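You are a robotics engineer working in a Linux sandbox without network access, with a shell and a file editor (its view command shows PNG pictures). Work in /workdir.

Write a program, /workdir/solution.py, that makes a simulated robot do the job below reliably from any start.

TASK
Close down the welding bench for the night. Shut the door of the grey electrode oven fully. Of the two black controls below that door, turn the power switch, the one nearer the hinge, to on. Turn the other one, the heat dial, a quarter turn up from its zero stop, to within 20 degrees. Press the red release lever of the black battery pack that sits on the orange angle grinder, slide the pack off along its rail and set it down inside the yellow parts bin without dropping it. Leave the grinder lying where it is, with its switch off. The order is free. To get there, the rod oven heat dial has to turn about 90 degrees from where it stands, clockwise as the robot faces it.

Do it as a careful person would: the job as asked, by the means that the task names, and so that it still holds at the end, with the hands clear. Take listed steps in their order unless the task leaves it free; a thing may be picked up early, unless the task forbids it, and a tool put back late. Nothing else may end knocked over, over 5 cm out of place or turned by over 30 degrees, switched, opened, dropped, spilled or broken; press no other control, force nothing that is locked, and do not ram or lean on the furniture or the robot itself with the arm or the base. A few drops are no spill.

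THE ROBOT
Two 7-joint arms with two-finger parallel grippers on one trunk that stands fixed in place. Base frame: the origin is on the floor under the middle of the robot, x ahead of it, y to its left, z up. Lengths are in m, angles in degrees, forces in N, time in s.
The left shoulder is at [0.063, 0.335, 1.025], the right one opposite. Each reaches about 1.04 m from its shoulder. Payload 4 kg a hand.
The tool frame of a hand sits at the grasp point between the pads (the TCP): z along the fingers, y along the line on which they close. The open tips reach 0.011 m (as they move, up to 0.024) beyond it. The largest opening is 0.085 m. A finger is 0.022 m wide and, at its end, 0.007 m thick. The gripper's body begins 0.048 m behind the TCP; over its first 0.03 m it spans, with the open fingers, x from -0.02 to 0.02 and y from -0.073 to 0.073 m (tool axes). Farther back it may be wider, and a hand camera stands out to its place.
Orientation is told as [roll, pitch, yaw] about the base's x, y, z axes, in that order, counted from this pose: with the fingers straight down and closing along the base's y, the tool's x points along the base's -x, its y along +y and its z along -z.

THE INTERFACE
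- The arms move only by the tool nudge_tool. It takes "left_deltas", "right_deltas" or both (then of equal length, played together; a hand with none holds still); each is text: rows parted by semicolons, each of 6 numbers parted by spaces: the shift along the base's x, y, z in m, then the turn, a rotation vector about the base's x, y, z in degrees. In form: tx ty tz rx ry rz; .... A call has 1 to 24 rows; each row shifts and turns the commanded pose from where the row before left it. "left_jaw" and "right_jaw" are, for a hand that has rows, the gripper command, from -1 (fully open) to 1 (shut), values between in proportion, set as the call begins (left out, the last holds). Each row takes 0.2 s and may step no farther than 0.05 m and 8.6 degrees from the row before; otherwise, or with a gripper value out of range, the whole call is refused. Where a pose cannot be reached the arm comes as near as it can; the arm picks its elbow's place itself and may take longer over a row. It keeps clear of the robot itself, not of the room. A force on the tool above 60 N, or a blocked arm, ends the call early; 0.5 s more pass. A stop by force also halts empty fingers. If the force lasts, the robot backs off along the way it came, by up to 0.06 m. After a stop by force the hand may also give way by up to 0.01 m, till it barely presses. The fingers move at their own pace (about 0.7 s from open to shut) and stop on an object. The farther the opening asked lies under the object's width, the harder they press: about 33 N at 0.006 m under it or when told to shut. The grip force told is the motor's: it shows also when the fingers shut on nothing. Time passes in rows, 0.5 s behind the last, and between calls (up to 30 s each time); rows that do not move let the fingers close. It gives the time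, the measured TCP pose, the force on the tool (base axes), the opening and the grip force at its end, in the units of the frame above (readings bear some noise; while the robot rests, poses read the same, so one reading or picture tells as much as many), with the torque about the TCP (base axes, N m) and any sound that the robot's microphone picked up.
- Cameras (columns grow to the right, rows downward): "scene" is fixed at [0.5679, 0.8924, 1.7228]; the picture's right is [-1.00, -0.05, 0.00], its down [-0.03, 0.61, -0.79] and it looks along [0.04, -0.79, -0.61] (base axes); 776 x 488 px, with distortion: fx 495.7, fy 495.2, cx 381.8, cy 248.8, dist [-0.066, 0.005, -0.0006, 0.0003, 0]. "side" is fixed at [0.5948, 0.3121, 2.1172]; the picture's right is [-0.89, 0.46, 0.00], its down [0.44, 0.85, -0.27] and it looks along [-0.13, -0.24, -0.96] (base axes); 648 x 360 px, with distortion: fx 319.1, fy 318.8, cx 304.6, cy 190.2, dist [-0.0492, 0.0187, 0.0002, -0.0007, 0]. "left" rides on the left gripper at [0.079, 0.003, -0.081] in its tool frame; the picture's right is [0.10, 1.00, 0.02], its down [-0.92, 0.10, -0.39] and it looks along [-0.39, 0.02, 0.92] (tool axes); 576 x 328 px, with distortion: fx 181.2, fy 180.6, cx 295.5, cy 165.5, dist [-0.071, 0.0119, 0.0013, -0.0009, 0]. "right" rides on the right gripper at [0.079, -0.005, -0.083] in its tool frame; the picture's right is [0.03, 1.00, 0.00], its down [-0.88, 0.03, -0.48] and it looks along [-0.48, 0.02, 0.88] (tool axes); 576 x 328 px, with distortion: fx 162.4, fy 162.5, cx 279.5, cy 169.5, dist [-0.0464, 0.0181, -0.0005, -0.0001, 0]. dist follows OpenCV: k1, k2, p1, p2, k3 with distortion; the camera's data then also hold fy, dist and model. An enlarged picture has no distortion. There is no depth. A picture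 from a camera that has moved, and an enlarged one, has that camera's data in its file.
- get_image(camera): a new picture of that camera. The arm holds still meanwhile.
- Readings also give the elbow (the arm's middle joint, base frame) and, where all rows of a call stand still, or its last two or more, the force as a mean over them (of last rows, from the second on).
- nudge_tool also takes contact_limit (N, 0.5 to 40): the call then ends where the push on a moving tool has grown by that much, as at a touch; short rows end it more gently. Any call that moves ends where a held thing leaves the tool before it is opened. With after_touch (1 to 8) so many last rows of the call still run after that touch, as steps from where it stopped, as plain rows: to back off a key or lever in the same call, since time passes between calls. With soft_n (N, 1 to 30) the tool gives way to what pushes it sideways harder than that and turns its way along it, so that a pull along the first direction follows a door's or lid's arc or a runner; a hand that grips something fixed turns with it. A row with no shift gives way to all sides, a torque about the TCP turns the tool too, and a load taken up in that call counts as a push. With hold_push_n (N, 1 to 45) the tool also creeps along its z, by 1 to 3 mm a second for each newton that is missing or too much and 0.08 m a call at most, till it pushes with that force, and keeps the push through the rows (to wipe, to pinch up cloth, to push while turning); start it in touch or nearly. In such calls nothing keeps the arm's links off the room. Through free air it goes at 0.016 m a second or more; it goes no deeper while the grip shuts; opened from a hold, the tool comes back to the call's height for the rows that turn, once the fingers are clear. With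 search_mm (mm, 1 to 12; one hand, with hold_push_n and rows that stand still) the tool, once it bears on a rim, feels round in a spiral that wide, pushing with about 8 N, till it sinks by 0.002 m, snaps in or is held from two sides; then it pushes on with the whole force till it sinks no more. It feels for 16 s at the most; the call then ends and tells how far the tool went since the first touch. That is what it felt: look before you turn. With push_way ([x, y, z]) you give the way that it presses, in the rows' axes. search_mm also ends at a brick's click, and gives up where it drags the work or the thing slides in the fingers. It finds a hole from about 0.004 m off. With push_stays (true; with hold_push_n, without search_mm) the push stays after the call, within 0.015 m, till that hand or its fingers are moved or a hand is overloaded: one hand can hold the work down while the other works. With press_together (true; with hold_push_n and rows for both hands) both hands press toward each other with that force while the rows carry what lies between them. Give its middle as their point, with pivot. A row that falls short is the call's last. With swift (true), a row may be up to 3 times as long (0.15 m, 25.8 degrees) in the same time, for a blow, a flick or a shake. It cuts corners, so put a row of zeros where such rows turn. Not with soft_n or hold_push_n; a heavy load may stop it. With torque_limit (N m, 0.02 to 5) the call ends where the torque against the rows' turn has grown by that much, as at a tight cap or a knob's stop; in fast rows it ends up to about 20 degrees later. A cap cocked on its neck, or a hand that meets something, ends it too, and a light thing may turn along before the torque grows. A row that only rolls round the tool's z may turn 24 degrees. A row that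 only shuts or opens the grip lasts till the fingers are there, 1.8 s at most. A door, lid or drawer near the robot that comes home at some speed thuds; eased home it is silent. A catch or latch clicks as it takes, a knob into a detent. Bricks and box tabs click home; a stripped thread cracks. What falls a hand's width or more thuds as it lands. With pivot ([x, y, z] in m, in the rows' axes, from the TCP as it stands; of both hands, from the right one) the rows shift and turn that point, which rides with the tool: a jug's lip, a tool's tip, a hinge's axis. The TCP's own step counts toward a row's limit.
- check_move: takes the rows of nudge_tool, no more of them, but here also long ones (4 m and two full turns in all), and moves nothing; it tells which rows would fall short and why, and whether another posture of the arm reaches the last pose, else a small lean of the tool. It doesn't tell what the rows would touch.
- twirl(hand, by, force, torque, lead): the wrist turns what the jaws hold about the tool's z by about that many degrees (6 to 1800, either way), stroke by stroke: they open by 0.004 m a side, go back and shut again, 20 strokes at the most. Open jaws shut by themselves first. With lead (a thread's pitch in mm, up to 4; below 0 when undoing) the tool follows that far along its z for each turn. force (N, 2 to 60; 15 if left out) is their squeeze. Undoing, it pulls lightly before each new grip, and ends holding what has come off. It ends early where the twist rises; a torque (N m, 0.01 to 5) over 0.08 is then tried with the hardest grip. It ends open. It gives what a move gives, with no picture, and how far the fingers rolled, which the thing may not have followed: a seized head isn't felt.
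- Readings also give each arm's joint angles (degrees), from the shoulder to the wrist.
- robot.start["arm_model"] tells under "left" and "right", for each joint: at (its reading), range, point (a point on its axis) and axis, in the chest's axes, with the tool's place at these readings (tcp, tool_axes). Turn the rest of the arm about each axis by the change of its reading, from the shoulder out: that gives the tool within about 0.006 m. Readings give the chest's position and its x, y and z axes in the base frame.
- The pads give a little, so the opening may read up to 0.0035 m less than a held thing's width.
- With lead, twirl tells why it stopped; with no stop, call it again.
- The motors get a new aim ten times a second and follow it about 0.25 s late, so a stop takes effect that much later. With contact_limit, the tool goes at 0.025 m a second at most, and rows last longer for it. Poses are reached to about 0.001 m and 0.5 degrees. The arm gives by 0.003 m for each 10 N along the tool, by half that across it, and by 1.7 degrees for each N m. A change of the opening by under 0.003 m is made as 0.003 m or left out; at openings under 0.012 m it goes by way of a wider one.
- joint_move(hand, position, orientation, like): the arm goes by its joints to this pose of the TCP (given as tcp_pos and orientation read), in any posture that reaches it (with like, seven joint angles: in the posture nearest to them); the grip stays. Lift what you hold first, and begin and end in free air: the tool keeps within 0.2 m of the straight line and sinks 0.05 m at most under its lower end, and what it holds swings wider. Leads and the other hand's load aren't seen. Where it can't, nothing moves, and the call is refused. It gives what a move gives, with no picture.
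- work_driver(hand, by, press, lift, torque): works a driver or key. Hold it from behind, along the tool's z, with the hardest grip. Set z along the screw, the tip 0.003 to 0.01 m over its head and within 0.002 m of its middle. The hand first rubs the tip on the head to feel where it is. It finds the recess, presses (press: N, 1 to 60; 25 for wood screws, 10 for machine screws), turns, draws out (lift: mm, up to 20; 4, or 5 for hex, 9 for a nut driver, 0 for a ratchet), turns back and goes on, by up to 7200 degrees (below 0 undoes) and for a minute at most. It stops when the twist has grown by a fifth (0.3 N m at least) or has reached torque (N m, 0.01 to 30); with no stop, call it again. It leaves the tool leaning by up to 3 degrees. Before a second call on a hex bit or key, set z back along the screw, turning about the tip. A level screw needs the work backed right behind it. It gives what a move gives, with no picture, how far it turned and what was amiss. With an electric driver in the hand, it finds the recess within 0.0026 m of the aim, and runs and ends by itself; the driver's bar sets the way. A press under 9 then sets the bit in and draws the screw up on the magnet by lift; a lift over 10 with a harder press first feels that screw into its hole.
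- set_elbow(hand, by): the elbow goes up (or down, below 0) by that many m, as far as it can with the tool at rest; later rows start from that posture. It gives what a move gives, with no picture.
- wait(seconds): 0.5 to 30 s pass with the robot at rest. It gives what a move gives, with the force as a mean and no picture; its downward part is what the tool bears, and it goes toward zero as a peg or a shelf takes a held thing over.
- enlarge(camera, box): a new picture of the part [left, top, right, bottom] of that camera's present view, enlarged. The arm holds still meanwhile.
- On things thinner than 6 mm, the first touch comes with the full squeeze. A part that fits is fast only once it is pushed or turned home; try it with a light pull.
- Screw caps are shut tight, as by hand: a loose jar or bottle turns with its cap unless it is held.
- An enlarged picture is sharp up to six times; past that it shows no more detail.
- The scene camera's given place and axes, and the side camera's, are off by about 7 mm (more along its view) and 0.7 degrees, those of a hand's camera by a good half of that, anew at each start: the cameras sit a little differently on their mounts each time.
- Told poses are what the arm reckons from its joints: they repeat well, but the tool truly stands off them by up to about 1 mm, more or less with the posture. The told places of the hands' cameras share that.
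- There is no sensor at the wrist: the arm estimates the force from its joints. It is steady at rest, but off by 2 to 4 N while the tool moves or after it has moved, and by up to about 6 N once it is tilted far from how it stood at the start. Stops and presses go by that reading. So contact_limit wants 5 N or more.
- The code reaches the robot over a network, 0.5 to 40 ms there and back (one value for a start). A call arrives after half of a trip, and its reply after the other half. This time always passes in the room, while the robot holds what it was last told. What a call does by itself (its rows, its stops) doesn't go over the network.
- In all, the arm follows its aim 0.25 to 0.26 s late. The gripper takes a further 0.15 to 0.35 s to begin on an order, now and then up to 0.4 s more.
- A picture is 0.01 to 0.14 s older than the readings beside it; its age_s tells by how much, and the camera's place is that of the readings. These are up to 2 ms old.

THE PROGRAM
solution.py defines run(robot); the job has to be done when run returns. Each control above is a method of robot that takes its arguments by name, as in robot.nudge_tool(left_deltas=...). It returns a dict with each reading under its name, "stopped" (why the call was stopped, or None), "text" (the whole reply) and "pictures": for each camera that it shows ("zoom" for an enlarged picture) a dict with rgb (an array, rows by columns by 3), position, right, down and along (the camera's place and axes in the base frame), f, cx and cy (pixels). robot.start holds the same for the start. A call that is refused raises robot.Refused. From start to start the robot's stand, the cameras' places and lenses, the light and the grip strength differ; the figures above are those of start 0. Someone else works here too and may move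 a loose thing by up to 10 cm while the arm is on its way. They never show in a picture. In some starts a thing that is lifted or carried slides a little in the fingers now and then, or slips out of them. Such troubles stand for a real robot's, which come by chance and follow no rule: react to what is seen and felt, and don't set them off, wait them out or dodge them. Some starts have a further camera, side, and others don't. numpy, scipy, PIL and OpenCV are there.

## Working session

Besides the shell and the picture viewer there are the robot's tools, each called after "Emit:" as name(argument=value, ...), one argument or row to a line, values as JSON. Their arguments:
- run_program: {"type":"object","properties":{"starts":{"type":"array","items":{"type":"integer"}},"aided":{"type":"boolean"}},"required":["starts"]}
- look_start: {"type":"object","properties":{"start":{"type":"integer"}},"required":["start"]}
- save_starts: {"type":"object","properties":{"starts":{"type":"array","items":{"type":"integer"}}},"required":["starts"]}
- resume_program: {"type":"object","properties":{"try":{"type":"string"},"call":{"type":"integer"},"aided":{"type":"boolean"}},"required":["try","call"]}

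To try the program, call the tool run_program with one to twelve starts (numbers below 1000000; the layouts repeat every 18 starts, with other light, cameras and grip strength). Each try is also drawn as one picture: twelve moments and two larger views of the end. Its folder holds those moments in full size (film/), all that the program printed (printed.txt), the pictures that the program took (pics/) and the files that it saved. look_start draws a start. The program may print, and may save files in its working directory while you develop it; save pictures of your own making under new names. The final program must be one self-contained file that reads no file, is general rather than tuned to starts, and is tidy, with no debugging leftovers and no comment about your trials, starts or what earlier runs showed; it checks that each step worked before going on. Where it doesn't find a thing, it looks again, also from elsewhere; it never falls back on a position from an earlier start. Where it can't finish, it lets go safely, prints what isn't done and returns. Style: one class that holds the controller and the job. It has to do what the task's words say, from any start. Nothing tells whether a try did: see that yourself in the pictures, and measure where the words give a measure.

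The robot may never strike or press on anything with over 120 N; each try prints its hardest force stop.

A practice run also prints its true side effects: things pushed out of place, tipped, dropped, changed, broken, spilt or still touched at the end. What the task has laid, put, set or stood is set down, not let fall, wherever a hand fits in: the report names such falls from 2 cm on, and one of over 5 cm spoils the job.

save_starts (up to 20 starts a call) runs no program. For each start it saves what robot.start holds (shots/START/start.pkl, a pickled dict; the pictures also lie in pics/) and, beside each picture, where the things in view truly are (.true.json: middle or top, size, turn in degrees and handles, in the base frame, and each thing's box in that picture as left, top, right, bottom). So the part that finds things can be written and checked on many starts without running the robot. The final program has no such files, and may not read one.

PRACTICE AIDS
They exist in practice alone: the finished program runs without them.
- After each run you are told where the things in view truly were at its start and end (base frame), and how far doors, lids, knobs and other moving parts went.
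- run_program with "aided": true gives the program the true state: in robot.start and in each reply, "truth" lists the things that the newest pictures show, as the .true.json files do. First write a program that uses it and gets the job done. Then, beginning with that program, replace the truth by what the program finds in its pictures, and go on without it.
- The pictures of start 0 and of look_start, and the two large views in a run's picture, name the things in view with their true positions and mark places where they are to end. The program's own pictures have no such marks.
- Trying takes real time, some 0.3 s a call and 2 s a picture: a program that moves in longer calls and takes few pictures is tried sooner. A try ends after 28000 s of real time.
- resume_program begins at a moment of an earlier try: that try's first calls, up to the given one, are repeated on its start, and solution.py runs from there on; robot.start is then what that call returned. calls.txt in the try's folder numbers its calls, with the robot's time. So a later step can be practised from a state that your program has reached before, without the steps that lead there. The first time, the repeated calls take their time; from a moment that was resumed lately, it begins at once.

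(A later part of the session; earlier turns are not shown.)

```bash
cd /workdir && cat main.py | sed -n 1,480p
```

```text
"""Close down the welding bench: oven door, power switch, heat dial and battery pack."""
import itertools

import cv2
import numpy as np
from scipy.optimize import least_squares
from scipy.spatial.transform import Rotation

X, Y, Z = np.eye(3)


class WeldingBench:
    """The controller of both arms, the vision, and the job itself (metres, degrees, newtons).

    Things are located by flat marks on them: the door by its yellow label, the controls by their
    two pale plates, the pack by its two lit charge bars. The pose of a mark is (x, y, z, yaw,
    scale). All close views also refine how the left camera sits on its bracket.
    """

    # Corners of the marks, clockwise as seen. On the oven, x points into it; on the pack, to the lever.
    MARKS = {
        "label": np.array([(0, .035 * y, .015 * z) for y, z in ((1, 1), (-1, 1), (-1, -1), (1, -1))]),
        "plates": np.array([(0, middle + .035 * y, .035 * z) for middle in (.04, -.04)
                            for y, z in ((1, 1), (-1, 1), (-1, -1), (1, -1))]),
        "bars": np.array([(middle + .0048 * x, .00815 * y, 0) for middle in (.0063, -.0063)
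                          for x, y in ((1, 1), (1, -1), (-1, -1), (-1, 1))]),
    }
    LABEL_TO_HINGE = .15
    LABEL_TO_PLATES = np.array([.035, .06, -.2])
    KNOB_SIDE = {"power switch": .04, "heat dial": -.04}
    KNOB_HEIGHT = .034
    POINTER_AT_ON = 45.
    POINTER_AT_NO_HEAT = -60.
    PACK_HALF = np.array([.031, .034, .0225])
    PACK_TO_BARS = np.array([.0062, 0, .0228])
    LEVER_HINGE = np.array([.04, 0, .0175])
    PACK_TO_BODY_TOP = np.array([-.085, 0, -.008])
    PACK_TO_GRIP = np.array([.0035, 0, .01])
    PACK_OVER_BENCH = .073
    RAIL = .02
    BIN_SIZE = np.array([.15, .2, .09])
    BIN_WALL = .003
    BIN_TAPER = .007

    # The robot. The hand is a set of boxes in tool axes, each from its low to its high corner.
    FINGERS_DOWN = np.diag([-1., 1., -1.])
    OPEN = .085
    SHUT_TIP = .024
    UPPER_ARM = .4207
    FOREARM = .3143
    WRIST_TO_TCP = .3095
    WRIST_BEND = 113.
    HAND_BOXES = np.array([[(-.011, -.056, -.03), (.011, .056, .018)],
                           [(-.019, -.073, -.095), (.019, .073, -.026)],
                           [(-.038, -.04, -.2), (.038, .04, -.088)],
                           [(-.065, -.022, -.127), (0, .022, -.083)],
                           [(0, -.02, -.11), (.1, .02, -.07)]])
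    WRIST_BENT_DOWN = np.array([20., 30., 0., 70., 0., 70., 0.])
    WRIST_BENT_UP = np.array([50., 45., -10., 105., -65., -80., 25.])
    WRIST_STRAIGHT = np.array([58., -5., 0., 125., -30., 0., 25.])
    TUCKED = {"left": np.array([25., -12., 0., 72., 0., 108., 0.]),
              "right": np.array([-30., -12., 0., 72., 0., 108., 0.])}

    def __init__(self, robot):
        self.robot = robot
        self.state = dict(robot.start)
        self.sounds = ""
        self.cameras = [c for c in ("left", "scene", "side", "right") if c in robot.start["pictures"]]
        self.mount = np.zeros(6)
        self.marks = []
        self.panel = None
        self.label = None
        self.at_panel = False
        self.held = None
        self.bin = None
        self.bench_height = None
        position, axes = self.pose("left")
        lens = robot.start["pictures"]["left"]
        self.lens_place = axes.T @ (lens["position"] - position)
        along = axes.T @ lens["along"]
        top_edge = np.degrees(np.arctan2(-along[0], along[2]) - np.arctan2(lens["cy"], lens["f"]))
        self.gaze = self.turn(Y, -max(10., (top_edge + 35) / 2)) @ Z

    # ---------------------------------------------------------------- geometry

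    @staticmethod
    def turn(axis, degrees):
        return Rotation.from_rotvec(np.asarray(axis) * degrees, degrees=True).as_matrix()

    @staticmethod
    def unit(vectors):
        return vectors / np.linalg.norm(vectors, axis=-1, keepdims=True)

    @staticmethod
    def wrap(degrees, period=360.):
        return (degrees + period / 2) % period - period / 2

    @staticmethod
    def heading(vector):
        return np.degrees(np.arctan2(vector[1], vector[0]))

    @staticmethod
    def corners(low, high):
        return np.array(list(itertools.product(*zip(low, high))))

    def aim(self, heading, dip, roll=0.):
        """Tool axes with the fingers along a heading, dipped below level; at roll 0 the camera is on top."""
        return self.turn(Z, heading) @ self.turn(Y, dip) @ self.turn(X, roll) @ np.column_stack([Z, -Y, X])

    def on(self, pose, points):
        """Points given in a mark's own axes, in the base frame."""
        return pose[:3] + pose[4] * np.asarray(points) @ self.turn(Z, pose[3]).T

    # -------------------------------------------------------------- kinematics

    def pose(self, hand):
        turn = Rotation.from_euler("xyz", self.state[hand + "_orientation"], degrees=True)
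        return np.array(self.state[hand + "_tcp_pos"]), turn.as_matrix() @ self.FINGERS_DOWN

    def joints(self, hand):
        return np.array(self.state[hand + "_joint angles"])

    def force(self, hand):
        return np.array(self.state[hand + "_wrist_force"])

    def gap(self, hand):
        return self.state[hand + "_finger_gap"]

    def shoulder(self, hand):
        return np.add(self.state["arm_model"][hand]["point"][1], self.state["chest position"])

    def reaches(self, positions, axes):
        """Whether the left arm is long enough for tool poses, and its wrist bends far enough."""
        to_wrist = positions - self.WRIST_TO_TCP * axes[:, 2] - self.shoulder("left")
        stretch = np.linalg.norm(to_wrist, axis=-1)
        elbow = (stretch ** 2 + self.FOREARM ** 2 - self.UPPER_ARM ** 2) / (2 * stretch * self.FOREARM)
        bend = np.degrees(np.arccos(self.unit(to_wrist) @ axes[:, 2]) - np.arccos(np.clip(elbow, -1, 1)))
        return (stretch < self.UPPER_ARM + self.FOREARM - .0035) & (bend < self.WRIST_BEND)

    def within_reach(self, position, axes):
        """A left tool pose, leant toward the shoulder just as far as the arm demands."""
        hinge = self.unit(np.cross(axes[:, 2], position - self.shoulder("left")))
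        for lean in np.arange(0, 60, .25):
            if self.reaches(position, self.turn(hinge, lean) @ axes):
                return position, self.turn(hinge, lean) @ axes
        raise RuntimeError("a place is out of the left arm's reach")

    def tool_at(self, hand, joints):
        model = self.state["arm_model"][hand]
        changes = self.unit(np.array(model["axis"])) * (joints - model["at"])[:, None]
        axes, shift = np.eye(3), np.array(self.state["chest position"])
        for point, turn in zip(np.array(model["point"]), Rotation.from_rotvec(changes, degrees=True).as_matrix()):
            shift = shift + axes @ (point - turn @ point)
            axes = axes @ turn
        return axes @ model["tcp"] + shift, axes @ np.array(model["tool_axes"]).T

    def posture(self, hand, position, axes, like):
        """Joint angles for a tool pose, with the elbow up and away from the joints' ends, or None."""
        low, high = np.array(self.state["arm_model"][hand]["range"]).T
        margin = np.array([30, 20, 30, 10, 35, 15, 35])

        def misfit(joints):
            at, turned = self.tool_at(hand, joints)
            cramp = np.maximum(0, margin - np.minimum(joints - low, high - joints))
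            return np.r_[1000 * (at - position), 300 * Rotation.from_matrix(turned @ axes.T).as_rotvec(),
                         .01 * joints[2], .03 * cramp, .001 * (joints - like)]

        best = least_squares(misfit, np.clip(like, low + 1, high - 1), bounds=(low, high), max_nfev=120)
        return best.x if np.linalg.norm(best.fun[:6]) < 2 else None

    # ------------------------------------------------------------------ motion

    def call(self, control, **arguments):
        reply = getattr(self.robot, control)(**arguments)
        self.state.update(reply)
        self.sounds += " " + str(reply.get("heard", ""))
        return reply

    def play(self, hand, rows, gap=None, **guards):
        """Play rows of steps; true if they all ran to their end."""
        for first in range(0, len(rows), 24):
            text = ";".join(" ".join(f"{value:.5f}" for value in row) for row in rows[first:first + 24])
            orders = {hand + "_deltas": text}
            if gap is not None:
                orders[hand + "_jaw"] = float(np.clip(1 - 2 * gap / self.OPEN, -1, 1))
            reply = self.call("nudge_tool", **orders, **guards)
            if reply["stopped"] or "out of reach" in reply["text"]:
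                return False
        return True

    def glide(self, hand, *poses, step=.03, swing=7., **options):
        """Move the tool on straight lines through poses; true if it got to the last."""
        rows, (position, axes) = [], self.pose(hand)
        for next_position, next_axes in poses:
            shift = next_position - position
            turn = Rotation.from_matrix(next_axes @ axes.T).as_rotvec(degrees=True)
            count = int(max(np.linalg.norm(shift) / step, np.linalg.norm(turn) / swing)) + 1
            rows += [np.r_[shift, turn] / count] * count
            position, axes = next_position, next_axes
        return self.play(hand, rows, **options)

    def shift(self, hand, by, **options):
        position, axes = self.pose(hand)
        return self.glide(hand, (position + by, axes), **options)

    def set_gap(self, hand, gap):
        self.play(hand, [np.zeros(6)], gap=gap)

    def take_posture(self, hand, joints, pose=None):
        position, axes = pose or self.tool_at(hand, joints)
        angles = Rotation.from_matrix(axes @ self.FINGERS_DOWN).as_euler("xyz", degrees=True)
        try:
            stopped = self.call("joint_move", hand=hand, position=position.tolist(), orientation=angles.tolist(),
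                                like=joints.tolist())["stopped"]
        except self.robot.Refused:
            stopped = not self.glide(hand, (position, axes))
        if stopped:
            raise RuntimeError(f"the {hand} arm was stopped on its way")

    def travel(self, hand, position, axes, like=None):
        """Go through free air to a pose, in a posture that leaves the joints room."""
        joints = self.posture(hand, position, axes, self.joints(hand) if like is None else like)
        if joints is None:
            raise RuntimeError(f"a pose is out of the {hand} arm's reach")
        self.take_posture(hand, joints, (position, axes))

    def tuck(self, hand):
        """Draw a hand up and in, then swing it aside."""
        if abs(self.joints(hand) - self.TUCKED[hand]).max() > 10:
            joints = self.TUCKED[hand].copy()
            joints[[0, 6]] = np.clip(self.joints(hand)[[0, 6]], (-45, -160), (45, 160))
            self.take_posture(hand, joints)
            self.take_posture(hand, self.TUCKED[hand])

    # ----------------------------------------------------------------- cameras

    def picture(self, camera):
        return dict(self.call("get_image", camera=camera)["pictures"][camera], camera=camera)

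    def close_up(self, picture, pixel, radius):
        """An enlarged picture round a pixel, or None if that is out of view."""
        height, width = picture["rgb"].shape[:2]
        if not (0 <= pixel[0] < width and 0 <= pixel[1] < height):
            return None
        radius = np.maximum(radius, height / 12)
        box = np.clip(np.r_[pixel - radius, pixel + radius], 0, [width, height] * 2)
        reply = self.call("enlarge", camera=picture["camera"], box=[int(round(edge)) for edge in box])
        return dict(reply["pictures"]["zoom"], camera=picture["camera"])

    def viewpoint(self, picture, mount=None):
        """Place and axes of a picture's camera; for the left one, as corrected."""
        place = np.array(picture["position"])
        axes = np.column_stack([picture["right"], picture["down"], picture["along"]])
        if picture["camera"] != "left":
            return place, axes
        mount = self.mount if mount is None else mount
        return place + axes @ mount[:3], axes @ self.turn(mount[3:], 1)

    @staticmethod
    def optics(picture):
        matrix = [[picture["f"], 0, picture["cx"]], [0, picture.get("fy", picture["f"]), picture["cy"]], [0, 0, 1]]
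        return np.array(matrix, float), np.array(picture.get("dist", np.zeros(5)), float)

    def bearings(self, picture, pixels):
        """Unit directions of pixels in the camera's own axes."""
        flat = cv2.undistortPointsIter(np.array(pixels, float).reshape(-1, 1, 2), *self.optics(picture),
                                       None, None, (cv2.TERM_CRITERIA_COUNT, 30, 0)).reshape(-1, 2)
        return self.unit(np.c_[flat, np.ones(len(flat))])

    def project(self, picture, points):
        place, axes = self.viewpoint(picture)
        local = (np.reshape(points, (-1, 3)) - place) @ axes
        local[:, 2] = np.maximum(local[:, 2], 1e-3)
        return cv2.projectPoints(local, np.zeros(3), np.zeros(3), *self.optics(picture))[0].reshape(-1, 2)

    @staticmethod
    def sample(image, pixels):
        """Values of an image at a grid of pixels."""
        pixels = np.asarray(pixels, np.float32)
        return cv2.remap(np.asarray(image, np.float32), pixels[..., 0], pixels[..., 1], cv2.INTER_LINEAR,
                         borderMode=cv2.BORDER_REPLICATE)

    @staticmethod
    def balanced(rgb):
        """A picture with less grain and without its colour cast; most of the room is grey."""
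        rgb = cv2.GaussianBlur(np.asarray(rgb, np.float32), (0, 0), .6)
        shades = rgb[::4, ::4].reshape(-1, 3) + 1
        shades = shades[shades.sum(1) >= np.median(shades.sum(1))]
        return rgb / np.median(shades / shades.mean(1, keepdims=True), axis=0).clip(.75, 1.25)

    def coloured(self, rgb, colour):
        """Mask of the pixels that have one of the job's colours."""
        hue, spread, saturation, value = {"yellow": (55, 22, .45, 35), "orange": (28, 13, .5, 70), "red": (0, 16, .4, 55)}[colour]
        h, s, v = cv2.split(cv2.cvtColor(self.balanced(rgb), cv2.COLOR_RGB2HSV))
        return ((abs(self.wrap(h - hue)) < spread) & (s > saturation) & (v > value)).astype(np.uint8)

    @staticmethod
    def blobs(mask, least):
        """Outer outlines of a mask's patches, the largest first."""
        outlines, family = cv2.findContours(mask.astype(np.uint8), cv2.RETR_CCOMP, cv2.CHAIN_APPROX_NONE)
        outer = [o[:, 0] for i, o in enumerate(outlines) if family[0, i, 3] < 0 and cv2.contourArea(o) >= least]
        return sorted(outer, key=cv2.contourArea, reverse=True)

    # ------------------------------------------------------------------- marks

    def sharpen(self, image, quad):
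        """Fit the four edges of a bright quadrilateral to a fraction of a pixel; None if they aren't straight."""
        lines, across = [], np.arange(-3.5, 3.6, .25)
        for start, end in zip(quad, np.roll(quad, -1, 0)):
            outward = self.unit(end - start)[::-1] * (1, -1)
            feet = start + np.linspace(.08, .92, 32)[:, None] * (end - start)
            fall = -np.gradient(self.sample(image, feet[:, None] + across[:, None] * outward), axis=1)
            weight = np.maximum(fall - .5 * fall.max(1, keepdims=True), 1e-9)
            points = feet + (weight @ across / weight.sum(1))[:, None] * outward
            points = points[fall.max(1) >= .4 * np.percentile(fall.max(1), 80)]
            if len(points) < 10:
                return None
            dx, dy, x, y = cv2.fitLine(points.astype(np.float32), cv2.DIST_L1, 0, .01, .001).ravel()
            line = np.array([dy, -dx, dx * y - dy * x], float)
            if np.median(abs(points @ line[:2] + line[2])) > .5:
                return None
            lines.append(line)
        meets = np.cross(np.roll(lines, 1, 0), lines)
        return meets[:, :2] / meets[:, 2:] if abs(meets[:, 2]).min() > .2 else None

    def quads(self, image, levels):
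        """Bright quadrilaterals of an image, with their corners clockwise."""
        image, found = cv2.GaussianBlur(image, (0, 0), .9), []
        for level in levels:
            for outline in self.blobs(image > level, 150)[:12]:
                hull = cv2.convexHull(outline)
                quad = cv2.approxPolyDP(hull, .03 * cv2.arcLength(hull, True), True)[:, 0]
                if len(quad) != 4 or outline.min() < 1 or (outline.max(0) > np.array(image.shape[::-1]) - 2).any():
                    continue
                if cv2.contourArea(quad) < .85 * cv2.contourArea(hull):
                    continue
                quad = (quad if cv2.contourArea(quad, True) > 0 else quad[::-1]).astype(float)
                for _ in range(3):
                    quad = quad if quad is None else self.sharpen(image, quad)
                if quad is not None and all(np.linalg.norm(quad.mean(0) - q.mean(0)) > 1 for q in found):
                    found.append(quad)
        return found

    def upright_pose(self, picture, pixels, model):
        """Pose of an upright mark from its corners in one picture, and the misfit as a share of its size."""
        place, axes = self.viewpoint(picture)
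        rays = self.bearings(picture, pixels) @ axes.T
        ahead = self.unit(rays.mean(0))
        rays /= (rays @ ahead)[:, None]
        yaws = np.arange(-180, 180, .25)
        turned = np.einsum("kij,nj->kni", Rotation.from_rotvec(yaws[:, None] * Z, degrees=True).as_matrix(), model)
        flat = turned - (turned @ ahead)[..., None] * rays
        seen, shapes = rays - rays.mean(0), flat - flat.mean(1, keepdims=True)
        nearness = np.maximum((shapes * seen).sum((1, 2)) / (shapes ** 2).sum((1, 2)), 1e-3)
        misfit = np.linalg.norm(seen - nearness[:, None, None] * shapes, axis=(1, 2)) / np.linalg.norm(seen)
        best = misfit.argmin()
        return np.r_[place + rays.mean(0) / nearness[best] - flat[best].mean(0), yaws[best], 1], misfit[best]

    def outlines(self, picture, kind):
        """Every ordering of corners in a picture that could be a mark of this kind."""
        red, green, blue = cv2.split(np.asarray(picture["rgb"], np.float32))
        if kind == "label":
            quads = self.quads((red + green) / 2 - blue, (30, 45, 65, 90))
            return [np.roll(quad, k, 0) for quad in quads for k in range(4)]
        quads = self.quads(green, (130, 165, 200, 230) if kind == "bars" else np.geomspace(20, 200, 12))
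        orderings = []
        for one, other in itertools.permutations(quads, 2):
            size = np.linalg.norm(one - one.mean(0))
            other = min((np.roll(other, k, 0) for k in range(4)), key=lambda quad: (quad - one).std(0).sum())
            if (other - one).std(0).sum() < .3 * size and .1 * size < np.linalg.norm((other - one).mean(0)) < 1.5 * size:
                orderings += [np.r_[np.roll(one, k, 0), np.roll(other, k, 0)] for k in range(4)]
        return orderings

    def lever_shows(self, picture, bars):
        """Whether the red lever is where this pose of the charge bars puts it."""
        spots = self.LEVER_HINGE - self.PACK_TO_BARS + self.corners((-.006, -.007, -.002), (-.002, .007, .001))
        pixels = self.project(picture, self.on(bars, spots))
        return self.sample(self.coloured(picture["rgb"], "red"), pixels[None]).mean() > .3

    def detect(self, picture, kind):
        """The best fitting mark of a kind in an enlarged picture, as (pose, view), or None."""
        if picture is None:
            return None
        fits = [(*self.upright_pose(picture, pixels, self.MARKS[kind]), pixels)
                for pixels in self.outlines(picture, kind)]
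        for pose, misfit, pixels in sorted(fits, key=lambda fit: fit[1]):
            within_reach = np.linalg.norm(pose[:3] - self.shoulder("left")) < 1.1
            if misfit < .05 and within_reach and (kind != "bars" or self.lever_shows(picture, pose)):
                return pose, (picture, self.bearings(picture, pixels))
        return None

    def hints(self, picture, kind):
        """Spots (pixel, radius) of a whole picture that look like the label or the bars, the likeliest first."""
        rgb = np.asarray(picture["rgb"], np.float32)
        if kind == "label":
            mask = self.coloured(rgb, "yellow")
            grey = (np.ptp(rgb, axis=2) < .35 * rgb.max(2)) & (rgb.max(2) > 40)
        else:
            green = np.ascontiguousarray(rgb[..., 1])
            glow = cv2.morphologyEx(green, cv2.MORPH_TOPHAT, np.ones((31, 31), np.uint8))
            mask = (green > 160) & (glow > 60) & (green > rgb[..., 0] - 8) & (rgb[..., 2] > .5 * green)
            red, orange = self.coloured(rgb, "red"), self.coloured(rgb, "orange")
        mask = cv2.dilate(mask.astype(np.uint8), np.ones((3, 3), np.uint8))
        spots = []
        for outline in self.blobs(mask, 12):
            pixel, radius = cv2.minEnclosingCircle(outline)
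            if radius > 70:
                continue
            if kind == "label":
                ring = outline + 3 * self.unit(outline - np.array(pixel) + 1e-6)
                score = self.sample(grey, ring[None]).mean() * min(1, cv2.contourArea(outline) / 100)
            else:
                def share(colour, reach):
                    return cv2.getRectSubPix(colour * 255, (int(2 * reach * radius),) * 2, pixel).mean() / 255
                score = min(1, 200 * share(red, 3)) + min(1, 100 * share(orange, 7)) + (share(mask, 3) < .15)
            spots.append((score, np.array(pixel), radius * (1.6 if kind == "label" else 4.5)))
        return [spot[1:] for spot in sorted(spots, key=lambda spot: -spot[0])]

    def search(self, kind, lookouts):
        """Find a mark roughly with any camera, moving the left hand from lookout to lookout if need be."""
        for lookout in lookouts:
            self.travel("left", *lookout)
            for camera in self.cameras:
                picture = self.picture(camera)
                for pixel, radius in self.hints(picture, kind)[:3]:
                    seen = self.detect(self.close_up(picture, pixel, radius), kind)
                    if seen:
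                        return seen[0]
        raise RuntimeError(f"no camera shows the {kind}")

    def sight(self, kind, expected):
        """Look closely with the left camera where a mark is expected, then wherever else it may be."""
        picture = self.picture("left")
        pixels = self.project(picture, self.on(expected, self.MARKS[kind]))
        room = {"label": 1., "plates": .7, "bars": 2.}[kind]
        spots = [(pixels.mean(0), np.ptp(pixels, axis=0) * room * wider) for wider in (1, 1.8)]
        for pixel, radius in spots + ([] if kind == "plates" else self.hints(picture, kind)[:2]):
            seen = self.detect(self.close_up(picture, pixel, radius), kind)
            if seen:
                return seen
        return None

    def adjust(self, marks):
        """Fit the camera's mount and the marks' poses to all their views; gives also each mark's misfit."""
        count = sum(len(mark["views"]) for mark in marks)
        mount_spread = np.array([.003, .003, .004, .35, .35, .35])
        pose_unit = np.array([.001, .001, .001, 1, .01])

        def misfits(values):
            mount, poses = values[:6] * mount_spread, values[6:-3 * count].reshape(-1, 5) * pose_unit
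            jitters = iter(values[-3 * count:].reshape(-1, 3))
            for mark, pose in zip(marks, poses):
                points, parts = self.on(pose, self.MARKS[mark["kind"]]), [[(pose[4] - 1) / .02]]
                for (picture, bearings), jitter in zip(mark["views"], jitters):
                    place, axes = self.viewpoint(picture, mount)
                    error = self.unit((points - place - .0004 * jitter) @ axes) - bearings
                    parts += [jitter, error.ravel() * picture["f"] / .7]
                yield np.concatenate(parts)

        first = np.r_[self.mount / mount_spread, np.ravel([m["pose"] / pose_unit for m in marks]), np.zeros(3 * count)]
        best = least_squares(lambda values: np.concatenate([values[:6], *misfits(values)]), first,
                             loss="soft_l1", f_scale=2, max_nfev=15).x
        return (best[:6] * mount_spread, best[6:-3 * count].reshape(-1, 5) * pose_unit,
                [abs(misfit).max() for misfit in misfits(best)])

    def vantage(self, target, axes, distance):
        """The left tool's pose from which its camera sees a target at a distance, clear of the fingers."""
        return target - axes @ (self.lens_place + distance * self.gaze), axes

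    def measure(self, kind, pose, directions, distance):
        """Locate a mark finely from several directions; start over if the views don't agree."""
        for _ in range(3):
            views = []
            for axes in directions:
                vantage = self.vantage(pose[:3], axes, distance)
                joints = self.posture("left", *vantage, self.joints("left"))
                if joints is None:
                    continue
                self.take_posture("left", joints, vantage)
                seen = self.sight(kind, pose)
```

```bash
cd /workdir && sed -n 481,1000p main.py
```

```text
                if seen:
                    pose = seen[0]
                    views.append(seen[1])
            if len(views) >= 2:
                marks = self.marks + [{"kind": kind, "pose": pose, "views": views}]
                mount, poses, misfits = self.adjust(marks)
                if misfits[-1] < 6:
                    self.mount = mount
                    self.marks = [dict(mark, pose=fitted) for mark, fitted in zip(marks, poses)][-6:]
                    return poses[-1]
            directions, distance = directions[::-1], distance + .015
        raise RuntimeError(f"the {kind} could not be measured")

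    # -------------------------------------------------------------------- door

    def shut_door(self):
        self.tuck("right")
        self.tuck("left")
        lookouts = [(np.array([x, y, 1.31]), self.aim(heading, 38))
                    for x, y, heading in ((.36, .08, -40), (.3, -.06, -55), (.42, .25, -15))]
        self.label = self.measure_label(self.search("label", lookouts))
        for push in (12, 25, 38):
            self.swing_door(push)
            self.label = self.measure_label(self.label)
            self.measure_panel()
            if abs(self.wrap(self.panel[3] - self.label[3])) < 2:
                return
            self.leave_panel()
        raise RuntimeError("the door stays ajar")

    def measure_label(self, label):
        heading = (label[3] + self.heading(label[:3] - self.shoulder("left"))) / 2
        return self.measure("label", label, [self.aim(heading - 15, 42, 20), self.aim(heading + 15, 42, -20)], .21)

    def swing_door(self, push):
        """Ease the door along its arc with the shut fingertips until it bears on its frame."""
        hinge = self.on(self.label, self.LABEL_TO_HINGE * Y)
        radius = 1.5 * self.LABEL_TO_HINGE

        def pushing(yaw, standoff=0.):
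            axes = self.aim(np.clip(-35, yaw - 15, yaw + 15), 40)
            return hinge - self.turn(Z, yaw) @ (standoff, radius, 0) - self.SHUT_TIP * axes[:, 2], axes

        self.set_gap("left", 0)
        self.travel("left", *pushing(self.label[3], .06))
        self.glide("left", pushing(self.label[3], .02))
        self.glide("left", *(pushing(yaw) for yaw in np.arange(self.label[3], 30, 2.)), step=.0045, contact_limit=push)
        position, axes = self.pose("left")
        yaw = self.heading(position + self.SHUT_TIP * axes[:, 2] - hinge) + 90
        self.shift("left", -.05 * self.turn(Z, yaw) @ X)
        self.label = np.r_[hinge - self.LABEL_TO_HINGE * self.turn(Z, yaw) @ Y, yaw, self.label[4]]

    # ---------------------------------------------------------------- controls

    def facing_panel(self, yaw, roll, dip=16.):
        """Tool axes that face the panel, swung about its normal like a knob's bar."""
        return self.turn(Z, yaw) @ self.turn(X, roll) @ self.aim(0, dip)

    def measure_panel(self):
        expected = np.r_[self.on(self.label, self.LABEL_TO_PLATES), self.label[3:]]
        self.go_to_panel()
        directions = [self.aim(expected[3] + heading, dip, roll)
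                      for heading, dip, roll in ((0, 14, 30), (0, 14, 0), (-12, 14, -30))]
        self.panel = self.measure("plates", expected, directions, .225)

    def before_panel(self):
        return self.on(self.label, self.LABEL_TO_PLATES + (-.15, 0, .08)), self.aim(self.label[3] - 15, 18)

    def go_to_panel(self):
        if not self.at_panel:
            self.take_posture("left", self.WRIST_STRAIGHT)
            self.at_panel = True
            self.travel("left", *self.before_panel(), self.WRIST_BENT_UP)

    def leave_panel(self):
        if self.at_panel:
            self.glide("left", self.before_panel())
            self.take_posture("left", self.WRIST_STRAIGHT)
            self.at_panel = False
            self.take_posture("left", self.TUCKED["left"])

    def pointer(self, name):
        """Angle of a knob's white pointer, clockwise from straight up."""
        face = np.array([-self.KNOB_HEIGHT, self.KNOB_SIDE[name], 0])
        pitch, half = .0002, 130
        grid = np.mgrid[-half:half + 1, -half:half + 1].transpose(1, 2, 0) * pitch
        points = self.on(self.panel, face - grid[..., :1] * Z - grid[..., 1:] * Y)
        angles = np.radians(np.arange(-180, 180, 2.))
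        along = np.c_[np.sin(angles), -np.cos(angles)][:, None] / pitch
        spokes = half + along * np.linspace(.008, .017, 10)[:, None]
        flank = .0036 * along[..., ::-1] * (1, -1)
        for roll in (0, -25, 25):
            self.glide("left", self.vantage(self.on(self.panel, face), self.aim(self.panel[3], 16, roll), .17))
            picture = self.picture("left")
            pixels = self.project(picture, points[::2 * half, ::2 * half])
            picture = self.close_up(picture, pixels.mean(0), .6 * np.ptp(pixels, axis=0))
            if picture is None:
                continue
            flat = self.sample(picture["rgb"][..., 1], self.project(picture, points).reshape(*grid.shape))
            flat = cv2.GaussianBlur(flat, (0, 0), 1.5)
            light = self.sample(flat, spokes)
            dark = np.maximum(self.sample(flat, spokes + flank), self.sample(flat, spokes - flank))
            best = (light - dark).mean(1).argmax()
            light, dark = np.median(light[best]), np.median(dark[best])
            for outline in self.blobs(flat > (light + dark) / 2, 300):
                on_spoke = cv2.pointPolygonTest(outline, tuple(spokes[best].mean(0)), False) > 0
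                if on_spoke and light > 1.3 * dark and cv2.contourArea(outline) < 2500:
                    moments = cv2.moments(outline)
                    slope = np.degrees(np.arctan2(2 * moments["mu11"], moments["mu20"] - moments["mu02"])) / 2
                    rough = np.degrees(angles[best])
                    return rough + self.wrap(slope + 90 - rough, 180)
        raise RuntimeError(f"the pointer of the {name} can't be read")

    def twist(self, name, start, end):
        """Take a knob by its bar and turn it about its own axis."""
        grip = self.on(self.panel, (-self.KNOB_HEIGHT - .009, self.KNOB_SIDE[name], 0))
        axes = self.facing_panel(self.panel[3], start)
        normal = self.turn(Z, self.panel[3]) @ X
        self.glide("left", (grip - .06 * normal, axes), (grip - .035 * normal, axes), gap=.034)
        if self.glide("left", (grip, axes), step=.004, contact_limit=10):
            self.set_gap("left", 0)
            if .005 < self.gap("left") < .02:
                count = int(abs(end - start) / 4) + 1
                self.play("left", [np.r_[0, 0, 0, normal * (end - start) / count]] * count, torque_limit=1.5)
            self.set_gap("left", .03)
        self.shift("left", -.06 * normal, step=.015)

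    def set_knob(self, name, goal, within):
        """Turn a knob until its pointer stands at the goal."""
        if self.panel is None:
            raise RuntimeError("the oven's controls weren't found")
        self.go_to_panel()
        angle = self.pointer(name)
        if abs(goal - angle) > within:
            self.twist(name, angle, goal + np.sign(goal - angle))
            angle = self.pointer(name)
        if abs(goal - angle) > within:
            self.set_gap("left", 0)
            self.measure_panel()
            raise RuntimeError(f"the {name} stands {abs(goal - angle):.0f} degrees off")

    def switch_on(self):
        self.set_knob("power switch", self.POINTER_AT_ON, 4)

    def turn_up_heat(self):
        self.set_knob("heat dial", self.POINTER_AT_NO_HEAT + 90, 8)

    # --------------------------------------------------------------------- bin

    def bin_corners(self, pose):
        unit = self.corners((-1, -1, 0), (1, 1, 1))
        return self.on(pose, unit * (self.BIN_SIZE * (.5, .5, 1) - self.BIN_TAPER * (1 - unit[:, 2:])))

    def bin_mask(self, picture):
        red, green, blue = cv2.split(self.balanced(picture["rgb"]))
        yellowness = np.minimum(red, green) - blue - .5 * np.maximum(red - green, 0)
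        mask = (yellowness > max(18, .35 * np.percentile(yellowness, 99.5))) & (yellowness > .15 * green)
        return cv2.morphologyEx(mask.astype(np.uint8), cv2.MORPH_CLOSE, np.ones((5, 5), np.uint8))

    def fit_outline(self, picture, outline, guess):
        """Fit the bin's silhouette to an outline that may be partly hidden; gives the pose and a score."""
        place, axes = self.viewpoint(picture)
        rays = self.bearings(picture, outline[::len(outline) // 200 + 1]) @ axes.T
        ahead = self.unit(rays.mean(0))
        distance = (self.bench_height + .7 * self.BIN_SIZE[2] - place[2]) / min(ahead[2], -.05)

        def outside(values):
            corners = self.bin_corners(np.insert(values, 2, self.bench_height)) - place
            sides = self.unit(np.cross(corners[:, None], corners)[~np.eye(8, dtype=bool)])
            return -distance * (rays @ sides[(sides @ corners.T).min(1) > -1e-9].T).min(1)

        def misfit(values, slack):
            beyond = outside(values) / slack
            return np.r_[np.where(beyond > 0, np.arcsinh(beyond), np.tanh(beyond)), (values[3] - 1) * 3e4 * slack]

        fits = []
        for yaw in (0, 60, 120) if guess is None else guess[3:4]:
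            values = np.r_[(place + distance * ahead if guess is None else guess)[:2], yaw, 1]
            for slack in (.03, .008, .003) if guess is None else (.008, .003):
                values = least_squares(misfit, values, x_scale=(.01, .01, 5, .02), args=(slack,), max_nfev=15).x
            beyond, pose = outside(values), np.r_[values[:2], self.bench_height, self.wrap(values[2], 180), values[3]]
            fits.append((pose, (abs(beyond) < .004).mean() - 3 * (beyond > .008).mean()))
        return max(fits, key=lambda fit: fit[1])

    def fit_bin(self, picture, guess=None):
        """Pose of the bin from the largest yellow patch of a picture that has its shape, or None."""
        mask = self.bin_mask(picture)
        size = np.array(mask.shape[::-1])
        for outline in self.blobs(mask, 300)[:4]:
            free = outline[((outline > 2) & (outline < size - 3)).all(1)]
            if len(free) < 40:
                continue
            pose, score = self.fit_outline(picture, free, guess)
            silhouette = cv2.convexHull(self.project(picture, self.bin_corners(pose)).clip(0, size).astype(np.float32))
            filled = guess is not None or cv2.contourArea(outline) > .4 * cv2.contourArea(silhouette)
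            if score > .3 and filled and np.linalg.norm(pose[:3] - self.shoulder("left")) < 1.1:
                return pose
        return None

    def look_at_bin(self, pose, turned=0.):
        """A picture of the whole bin, with its floor, from the left hand."""
        axes = self.aim(self.heading(pose[:3] - self.shoulder("left")) + turned, 52)
        self.travel("left", *self.within_reach(*self.vantage(self.on(pose, self.BIN_SIZE * (0, 0, .7)), axes, .33)))
        return self.picture("left")

    def locate_bin(self):
        """Find the bin, near where it was last seen or else with any camera, and measure it from close by."""
        def rough_poses():
            yield self.bin
            for lookout in self.bench_lookouts():
                self.travel("left", *lookout)
                for camera in self.cameras:
                    yield self.fit_bin(self.picture(camera))

        for pose in rough_poses():
            for _ in range(3):
                if pose is None:
                    break
                picture = self.look_at_bin(pose)
                expected, pose = pose, self.fit_bin(picture)
                if pose is not None and np.linalg.norm(pose[:3] - expected[:3]) < .025:
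                    self.bin = pose
                    return picture
        raise RuntimeError("no camera shows the parts bin")

    def plan_set_down(self, held):
        """The tool pose that stands the held pack on the bin's floor with room and little tilt, and its merit."""
        offset, pack_axes = held
        pack = offset + self.corners(-self.PACK_HALF, self.PACK_HALF + .009 * X) @ pack_axes.T
        upright = self.turn(Z, -self.heading(pack_axes[2])) @ pack_axes.T
        inner = self.BIN_SIZE * (.5, .5, 1) * self.bin[4] - self.BIN_WALL * (X + Y)
        rim = np.array([side for along in np.linspace(-1, 1, 21) for end in (-1, 1)
                        for side in ((along, end, 1), (end, along, 1))]) * inner
        spots = np.array([(x, y, 0) for x in np.linspace(-.04, .04, 21) for y in np.linspace(-.06, .06, 17)])
        bin_axes = self.turn(Z, self.bin[3])
        shoulder = (self.shoulder("left") - self.bin[:3]) @ bin_axes
        best, best_merit = None, -np.inf
        for tilt, swing in itertools.product(sorted(range(-20, 25, 4), key=abs), (0, -10, 10, -20, 20, -35, 35)):
            cost = .0004 * abs(tilt) + .00001 * abs(swing)
            axes = self.turn(Z, self.heading(-shoulder) + swing) @ self.turn(Y, tilt) @ upright
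            hanging = pack @ axes.T
            places = spots - axes @ offset * (1, 1, 0) + (self.BIN_WALL - hanging[:, 2].min()) * Z
            room = (inner - abs(places[:, None] + hanging).max(1))[:, :2].min(1) - self.BIN_TAPER
            hopeful = np.minimum(room, .014) - cost > best_merit
            hopeful &= self.reaches(self.bin[:3] + places @ bin_axes.T, bin_axes @ axes)
            if not hopeful.any():
                continue
            places, room = places[hopeful], room[hopeful]
            beyond = abs(((rim - places[:, None]) @ axes)[:, :, None] - self.HAND_BOXES.mean(1))
            beyond = np.maximum(beyond - np.ptp(self.HAND_BOXES, axis=1) / 2, 0)
            room = np.minimum(room, np.linalg.norm(beyond, axis=3).min((1, 2)))
            merit = min(room.max(), .014) - cost
            if room.max() > .002 and merit > best_merit:
                best, best_merit = (self.bin[:3] + bin_axes @ places[room.argmax()], bin_axes @ axes), merit
        return best, best_merit

    # -------------------------------------------------------------------- pack

    def bench_lookouts(self):
        return [(np.array([x, y, 1.22]), self.aim(heading, 48))
                for x, y, heading in ((.55, .3, -5), (.62, .42, 0), (.4, .25, -10), (.45, .55, 15))]

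    def measure_pack(self, bars):
        heading = self.heading(bars[:3] - self.shoulder("left"))
        directions = [self.aim(heading + 10, 52), self.aim(heading - 15, 65, 30), self.aim(heading - 55, 55)]
        return self.measure("bars", bars, directions, .2)

    def plan_grasp(self, bars):
        """A grip from end to end of the pack, tipped so that the far pad presses the lever in.

        The hand leans sideways as far as the arm needs, and as suits the bin.
        """
        middle, pack_axes = self.on(bars, -self.PACK_TO_BARS), self.turn(Z, bars[3])
        position = middle + pack_axes @ self.PACK_TO_GRIP
        side = 1 if (self.shoulder("left") - middle) @ pack_axes[:, 1] > -.1 else -1
        down = np.column_stack([-side * Y, -side * X, -Z])
        plans = []
        for tip, skew in ((12, 0), (11, 3), (10, 6), (10, 9), (8, 9), (6, 12)):
            for lean in range(20, 56):
                grip = self.turn(Z, side * skew) @ self.turn(Y, tip) @ self.turn(X, -side * lean) @ down
                if self.reaches(position + self.RAIL * Z, pack_axes @ grip):
                    merit = max(self.plan_set_down((-self.PACK_TO_GRIP @ grip, grip.T))[1], -.001 * lean)
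                    plans.append((merit - .00003 * skew ** 2 - .0003 * (12 - tip) ** 2, pack_axes @ grip))
                    break
        if not plans:
            raise RuntimeError("the pack is out of reach")
        return position, max(plans, key=lambda plan: plan[0])[1]

    def confirm_pack(self, bars):
        """Make sure that the pack still is where it was measured."""
        seen = self.sight("bars", bars)
        if seen:
            picture, bearings = seen[1]
            place, axes = self.viewpoint(picture)
            misses = np.cross(bearings, (self.on(bars, self.MARKS["bars"]) - place) @ axes)
            if np.linalg.norm(misses, axis=1).max() < .003:
                return
        raise RuntimeError("the pack isn't where it was measured")

    def holding_pose(self, bars, height):
        """The right tool's pose with its shut fingertips over the grinder's body, between switch and pack."""
        spot = self.on(bars, self.PACK_TO_BODY_TOP - self.PACK_TO_BARS)
        axes = self.aim(50 + np.clip(bars[3], -10, 10), 50, 45)
        tips = self.corners((-.01, -.006, self.SHUT_TIP), (.01, .006, self.SHUT_TIP)) @ axes.T
        return spot + height * Z - tips[tips[:, 2].argmin()], axes

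    def pull_pack(self, bars, hold):
        """Hold the grinder down, squeeze the lever and draw the pack up its rail."""
        position, axes = self.plan_grasp(bars)
        pack_axes = self.turn(Z, bars[3])
        rise, roomy = self.unit(Z - axes[2, 1] * axes[:, 1]), position + .002 * pack_axes[:, 0]
        self.set_gap("left", self.OPEN)
        self.travel("left", *self.within_reach(roomy + .09 * rise, axes))
        self.glide("left", self.within_reach(roomy + .05 * rise, axes))
        self.confirm_pack(bars)
        over, pressing = self.holding_pose(bars, .03)
        way = [(over - .12 * pressing[:, 2] + aside, pressing) for aside in ((-.15, -.1, .12), (-.05, 0, 0))]
        self.set_gap("right", 0)
        self.travel("right", *way[0])
        try:
            self.glide("right", way[1], (over, pressing))
            self.confirm_pack(bars)
            self.shift("right", -.045 * Z, step=.003, contact_limit=8)
            if abs(over[2] - self.pose("right")[0][2] - .032) > .008:
                raise RuntimeError("the right hand doesn't meet the grinder's body")
            self.play("right", [np.zeros(6)] * 8, hold_push_n=hold, push_way=[0, 0, -1], push_stays=True)
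            self.confirm_pack(bars)
            if not self.glide("left", (roomy + self.RAIL * rise, axes), (roomy, axes), step=.005, contact_limit=10):
                raise RuntimeError("the fingers don't get round the pack")
            unloaded = self.force("left")[2]
            self.glide("left", (position, axes), gap=0)
            self.set_gap("left", 0)
            pulled = self.holds_pack() and self.shift("left", self.RAIL * Z, step=.002, contact_limit=40)
            if not (pulled and self.holds_pack() and unloaded - self.force("left")[2] < 12):
                self.glide("left", (position, axes), step=.003, contact_limit=40)
                raise RuntimeError("the pack doesn't come off")
            self.held = (-axes.T @ pack_axes @ self.PACK_TO_GRIP, axes.T @ pack_axes)
        finally:
            self.shift("right", (over[2] - min(over[2], self.pose("right")[0][2])) * Z, step=.008)
            self.glide("right", *way[::-1])
            self.take_posture("right", self.TUCKED["right"])

    def holds_pack(self):
        return .055 < self.gap("left") < .082

    def pack_in_hand(self, held):
        """Where the pack sits in the left tool's frame, by its charge bars; None if they don't show."""
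        position, axes = self.pose("left")
        bars = self.PACK_TO_BARS + self.MARKS["bars"]

        def moved(values):
            return held[0] + .01 * values[:3], self.turn(values[3:], 10) @ held[1]

        def pixels(picture, values):
            offset, pack_axes = moved(values)
            return self.project(picture, position + (offset + bars @ pack_axes.T) @ axes.T)

        picture = self.picture("left")
        expected = pixels(picture, np.zeros(6))
        picture = self.close_up(picture, expected.mean(0), 1.5 * np.ptp(expected, axis=0).max())
        outlines = [] if picture is None else self.outlines(picture, "bars")
        if not outlines:
            return None
        seen = min(outlines, key=lambda outline: (outline - pixels(picture, np.zeros(6))).std(0).sum())
        fit = least_squares(lambda values: np.r_[(pixels(picture, values) - seen).ravel(), values * (2, 2, 2, 6, 2, 6)],
                            np.zeros(6))
        return moved(fit.x) if abs(fit.fun[:16]).max() < 3 else None

    def carry(self, *poses, **options):
        """Glide with the pack in the left hand; true if it got to the last pose."""
        arrived = self.glide("left", *poses, **options)
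        if not self.holds_pack():
            self.held = None
            raise RuntimeError("the pack slipped out of the fingers")
        return arrived

    def way_into_bin(self):
        """Tool poses from over the bin down to its floor, for the pack as it now sits in the fingers."""
        self.held = self.pack_in_hand(self.held) or self.held
        plan = self.plan_set_down(self.held)[0]
        if plan is None:
            raise RuntimeError("the bin is out of reach")
        return [self.within_reach(plan[0] + height * Z, plan[1]) for height in (.115, .095, .07, .05, .03, .012, -.012)]

    def pack_corners(self):
        position, axes = self.pose("left")
        return position + (self.held[0] + self.corners(-self.PACK_HALF, self.PACK_HALF) @ self.held[1].T) @ axes.T

    def set_pack_down(self):
        """Carry the pack over the bin, lower it till it stands, and let go."""
        position, axes = self.pose("left")
        lift = max(0, self.bench_height + self.BIN_SIZE[2] + .03 - self.pack_corners()[:, 2].min())
        self.carry(*(self.within_reach(position + share * lift * Z, axes) for share in (.5, 1)), step=.015)
        for drop in (.004, .006, .01, .015):
            way = self.way_into_bin()
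            self.carry((self.pose("left")[0], way[0][1]), way[0], step=.025, swing=6)
            seen = self.fit_bin(self.picture("left"), self.bin)
            if seen is None or abs(self.bin_corners(seen) - self.bin_corners(self.bin)).max() > .01:
                self.locate_bin()
                continue
            way = self.way_into_bin()
            if self.carry(*way[:-1], step=.006, contact_limit=7):
                self.carry(way[-1], step=.0015, contact_limit=6)
            self.held = self.pack_in_hand(self.held) or self.held
            if self.pack_corners()[:, 2].min() < self.bench_height + self.BIN_WALL + drop:
                self.set_gap("left", self.OPEN)
                self.held = None
            self.glide("left", *[pose for pose in way[::-1] if pose[0][2] > self.pose("left")[0][2]], step=.012)
            if self.held is None:
                return
            self.locate_bin()
        raise RuntimeError("the pack doesn't get down to the bin's floor")

    def pack_in_bin(self):
        """Whether a dark thing of the pack's size shows inside the bin's rim."""
        picture = self.locate_bin()
        rim = self.project(picture, self.on(self.bin, self.corners((-.46, -.46, 1), (.46, .46, 1)) * self.BIN_SIZE))
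        inside = cv2.fillConvexPoly(np.zeros(picture["rgb"].shape[:2], np.uint8), cv2.convexHull(np.int32(rim)), 1)
        dark = cv2.morphologyEx(inside & ~self.bin_mask(picture), cv2.MORPH_OPEN, np.ones((7, 7), np.uint8))
        return dark.sum() > .04 * inside.sum()

    def stow_pack(self):
        self.leave_panel()
        if self.held is None:
            bars = self.measure_pack(self.search("bars", self.bench_lookouts()))
            self.bench_height = self.on(bars, -self.PACK_TO_BARS - self.PACK_OVER_BENCH * Z)[2]
            self.locate_bin()
            self.pull_pack(bars, 25)
        self.set_pack_down()
        if not self.pack_in_bin():
            raise RuntimeError("the pack doesn't show in the bin")

    # --------------------------------------------------------------------- job

    def back_off(self):
        """Let go of whatever is fixed and draw the left hand into free air."""
        if self.held is None:
            position, axes = self.pose("left")
            if self.gap("left") > .003:
                self.set_gap("left", min(self.gap("left") + .02, self.OPEN))
            if position[2] < 1.25 and not self.at_panel:
                self.glide("left", self.within_reach(position - .05 * axes[:, 2] + .04 * Z, axes), step=.015)

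    def attempt(self, step, tries):
        """Run a step until it succeeds; gives the last trouble if it never does."""
        trouble = None
        for _ in range(tries):
            try:
                if trouble:
                    self.back_off()
                step()
                return None
            except (RuntimeError, self.robot.Refused) as error:
                trouble = error
        return trouble

    def clear_hands(self):
        self.leave_panel()
        self.tuck("right")
        self.tuck("left")

    def work(self):
        for task, step, tries in (("shut the oven door", self.shut_door, 2),
                                  ("turn the power switch on", self.switch_on, 3),
                                  ("turn the heat dial up", self.turn_up_heat, 3),
                                  ("put the battery pack in the bin", self.stow_pack, 5),
                                  ("clear the hands", self.clear_hands, 2)):
            trouble = self.attempt(step, tries)
            print(f"NOT DONE: {task}: {trouble}" if trouble else f"done: {task}")


def run(robot):
    WeldingBench(robot).work()
```

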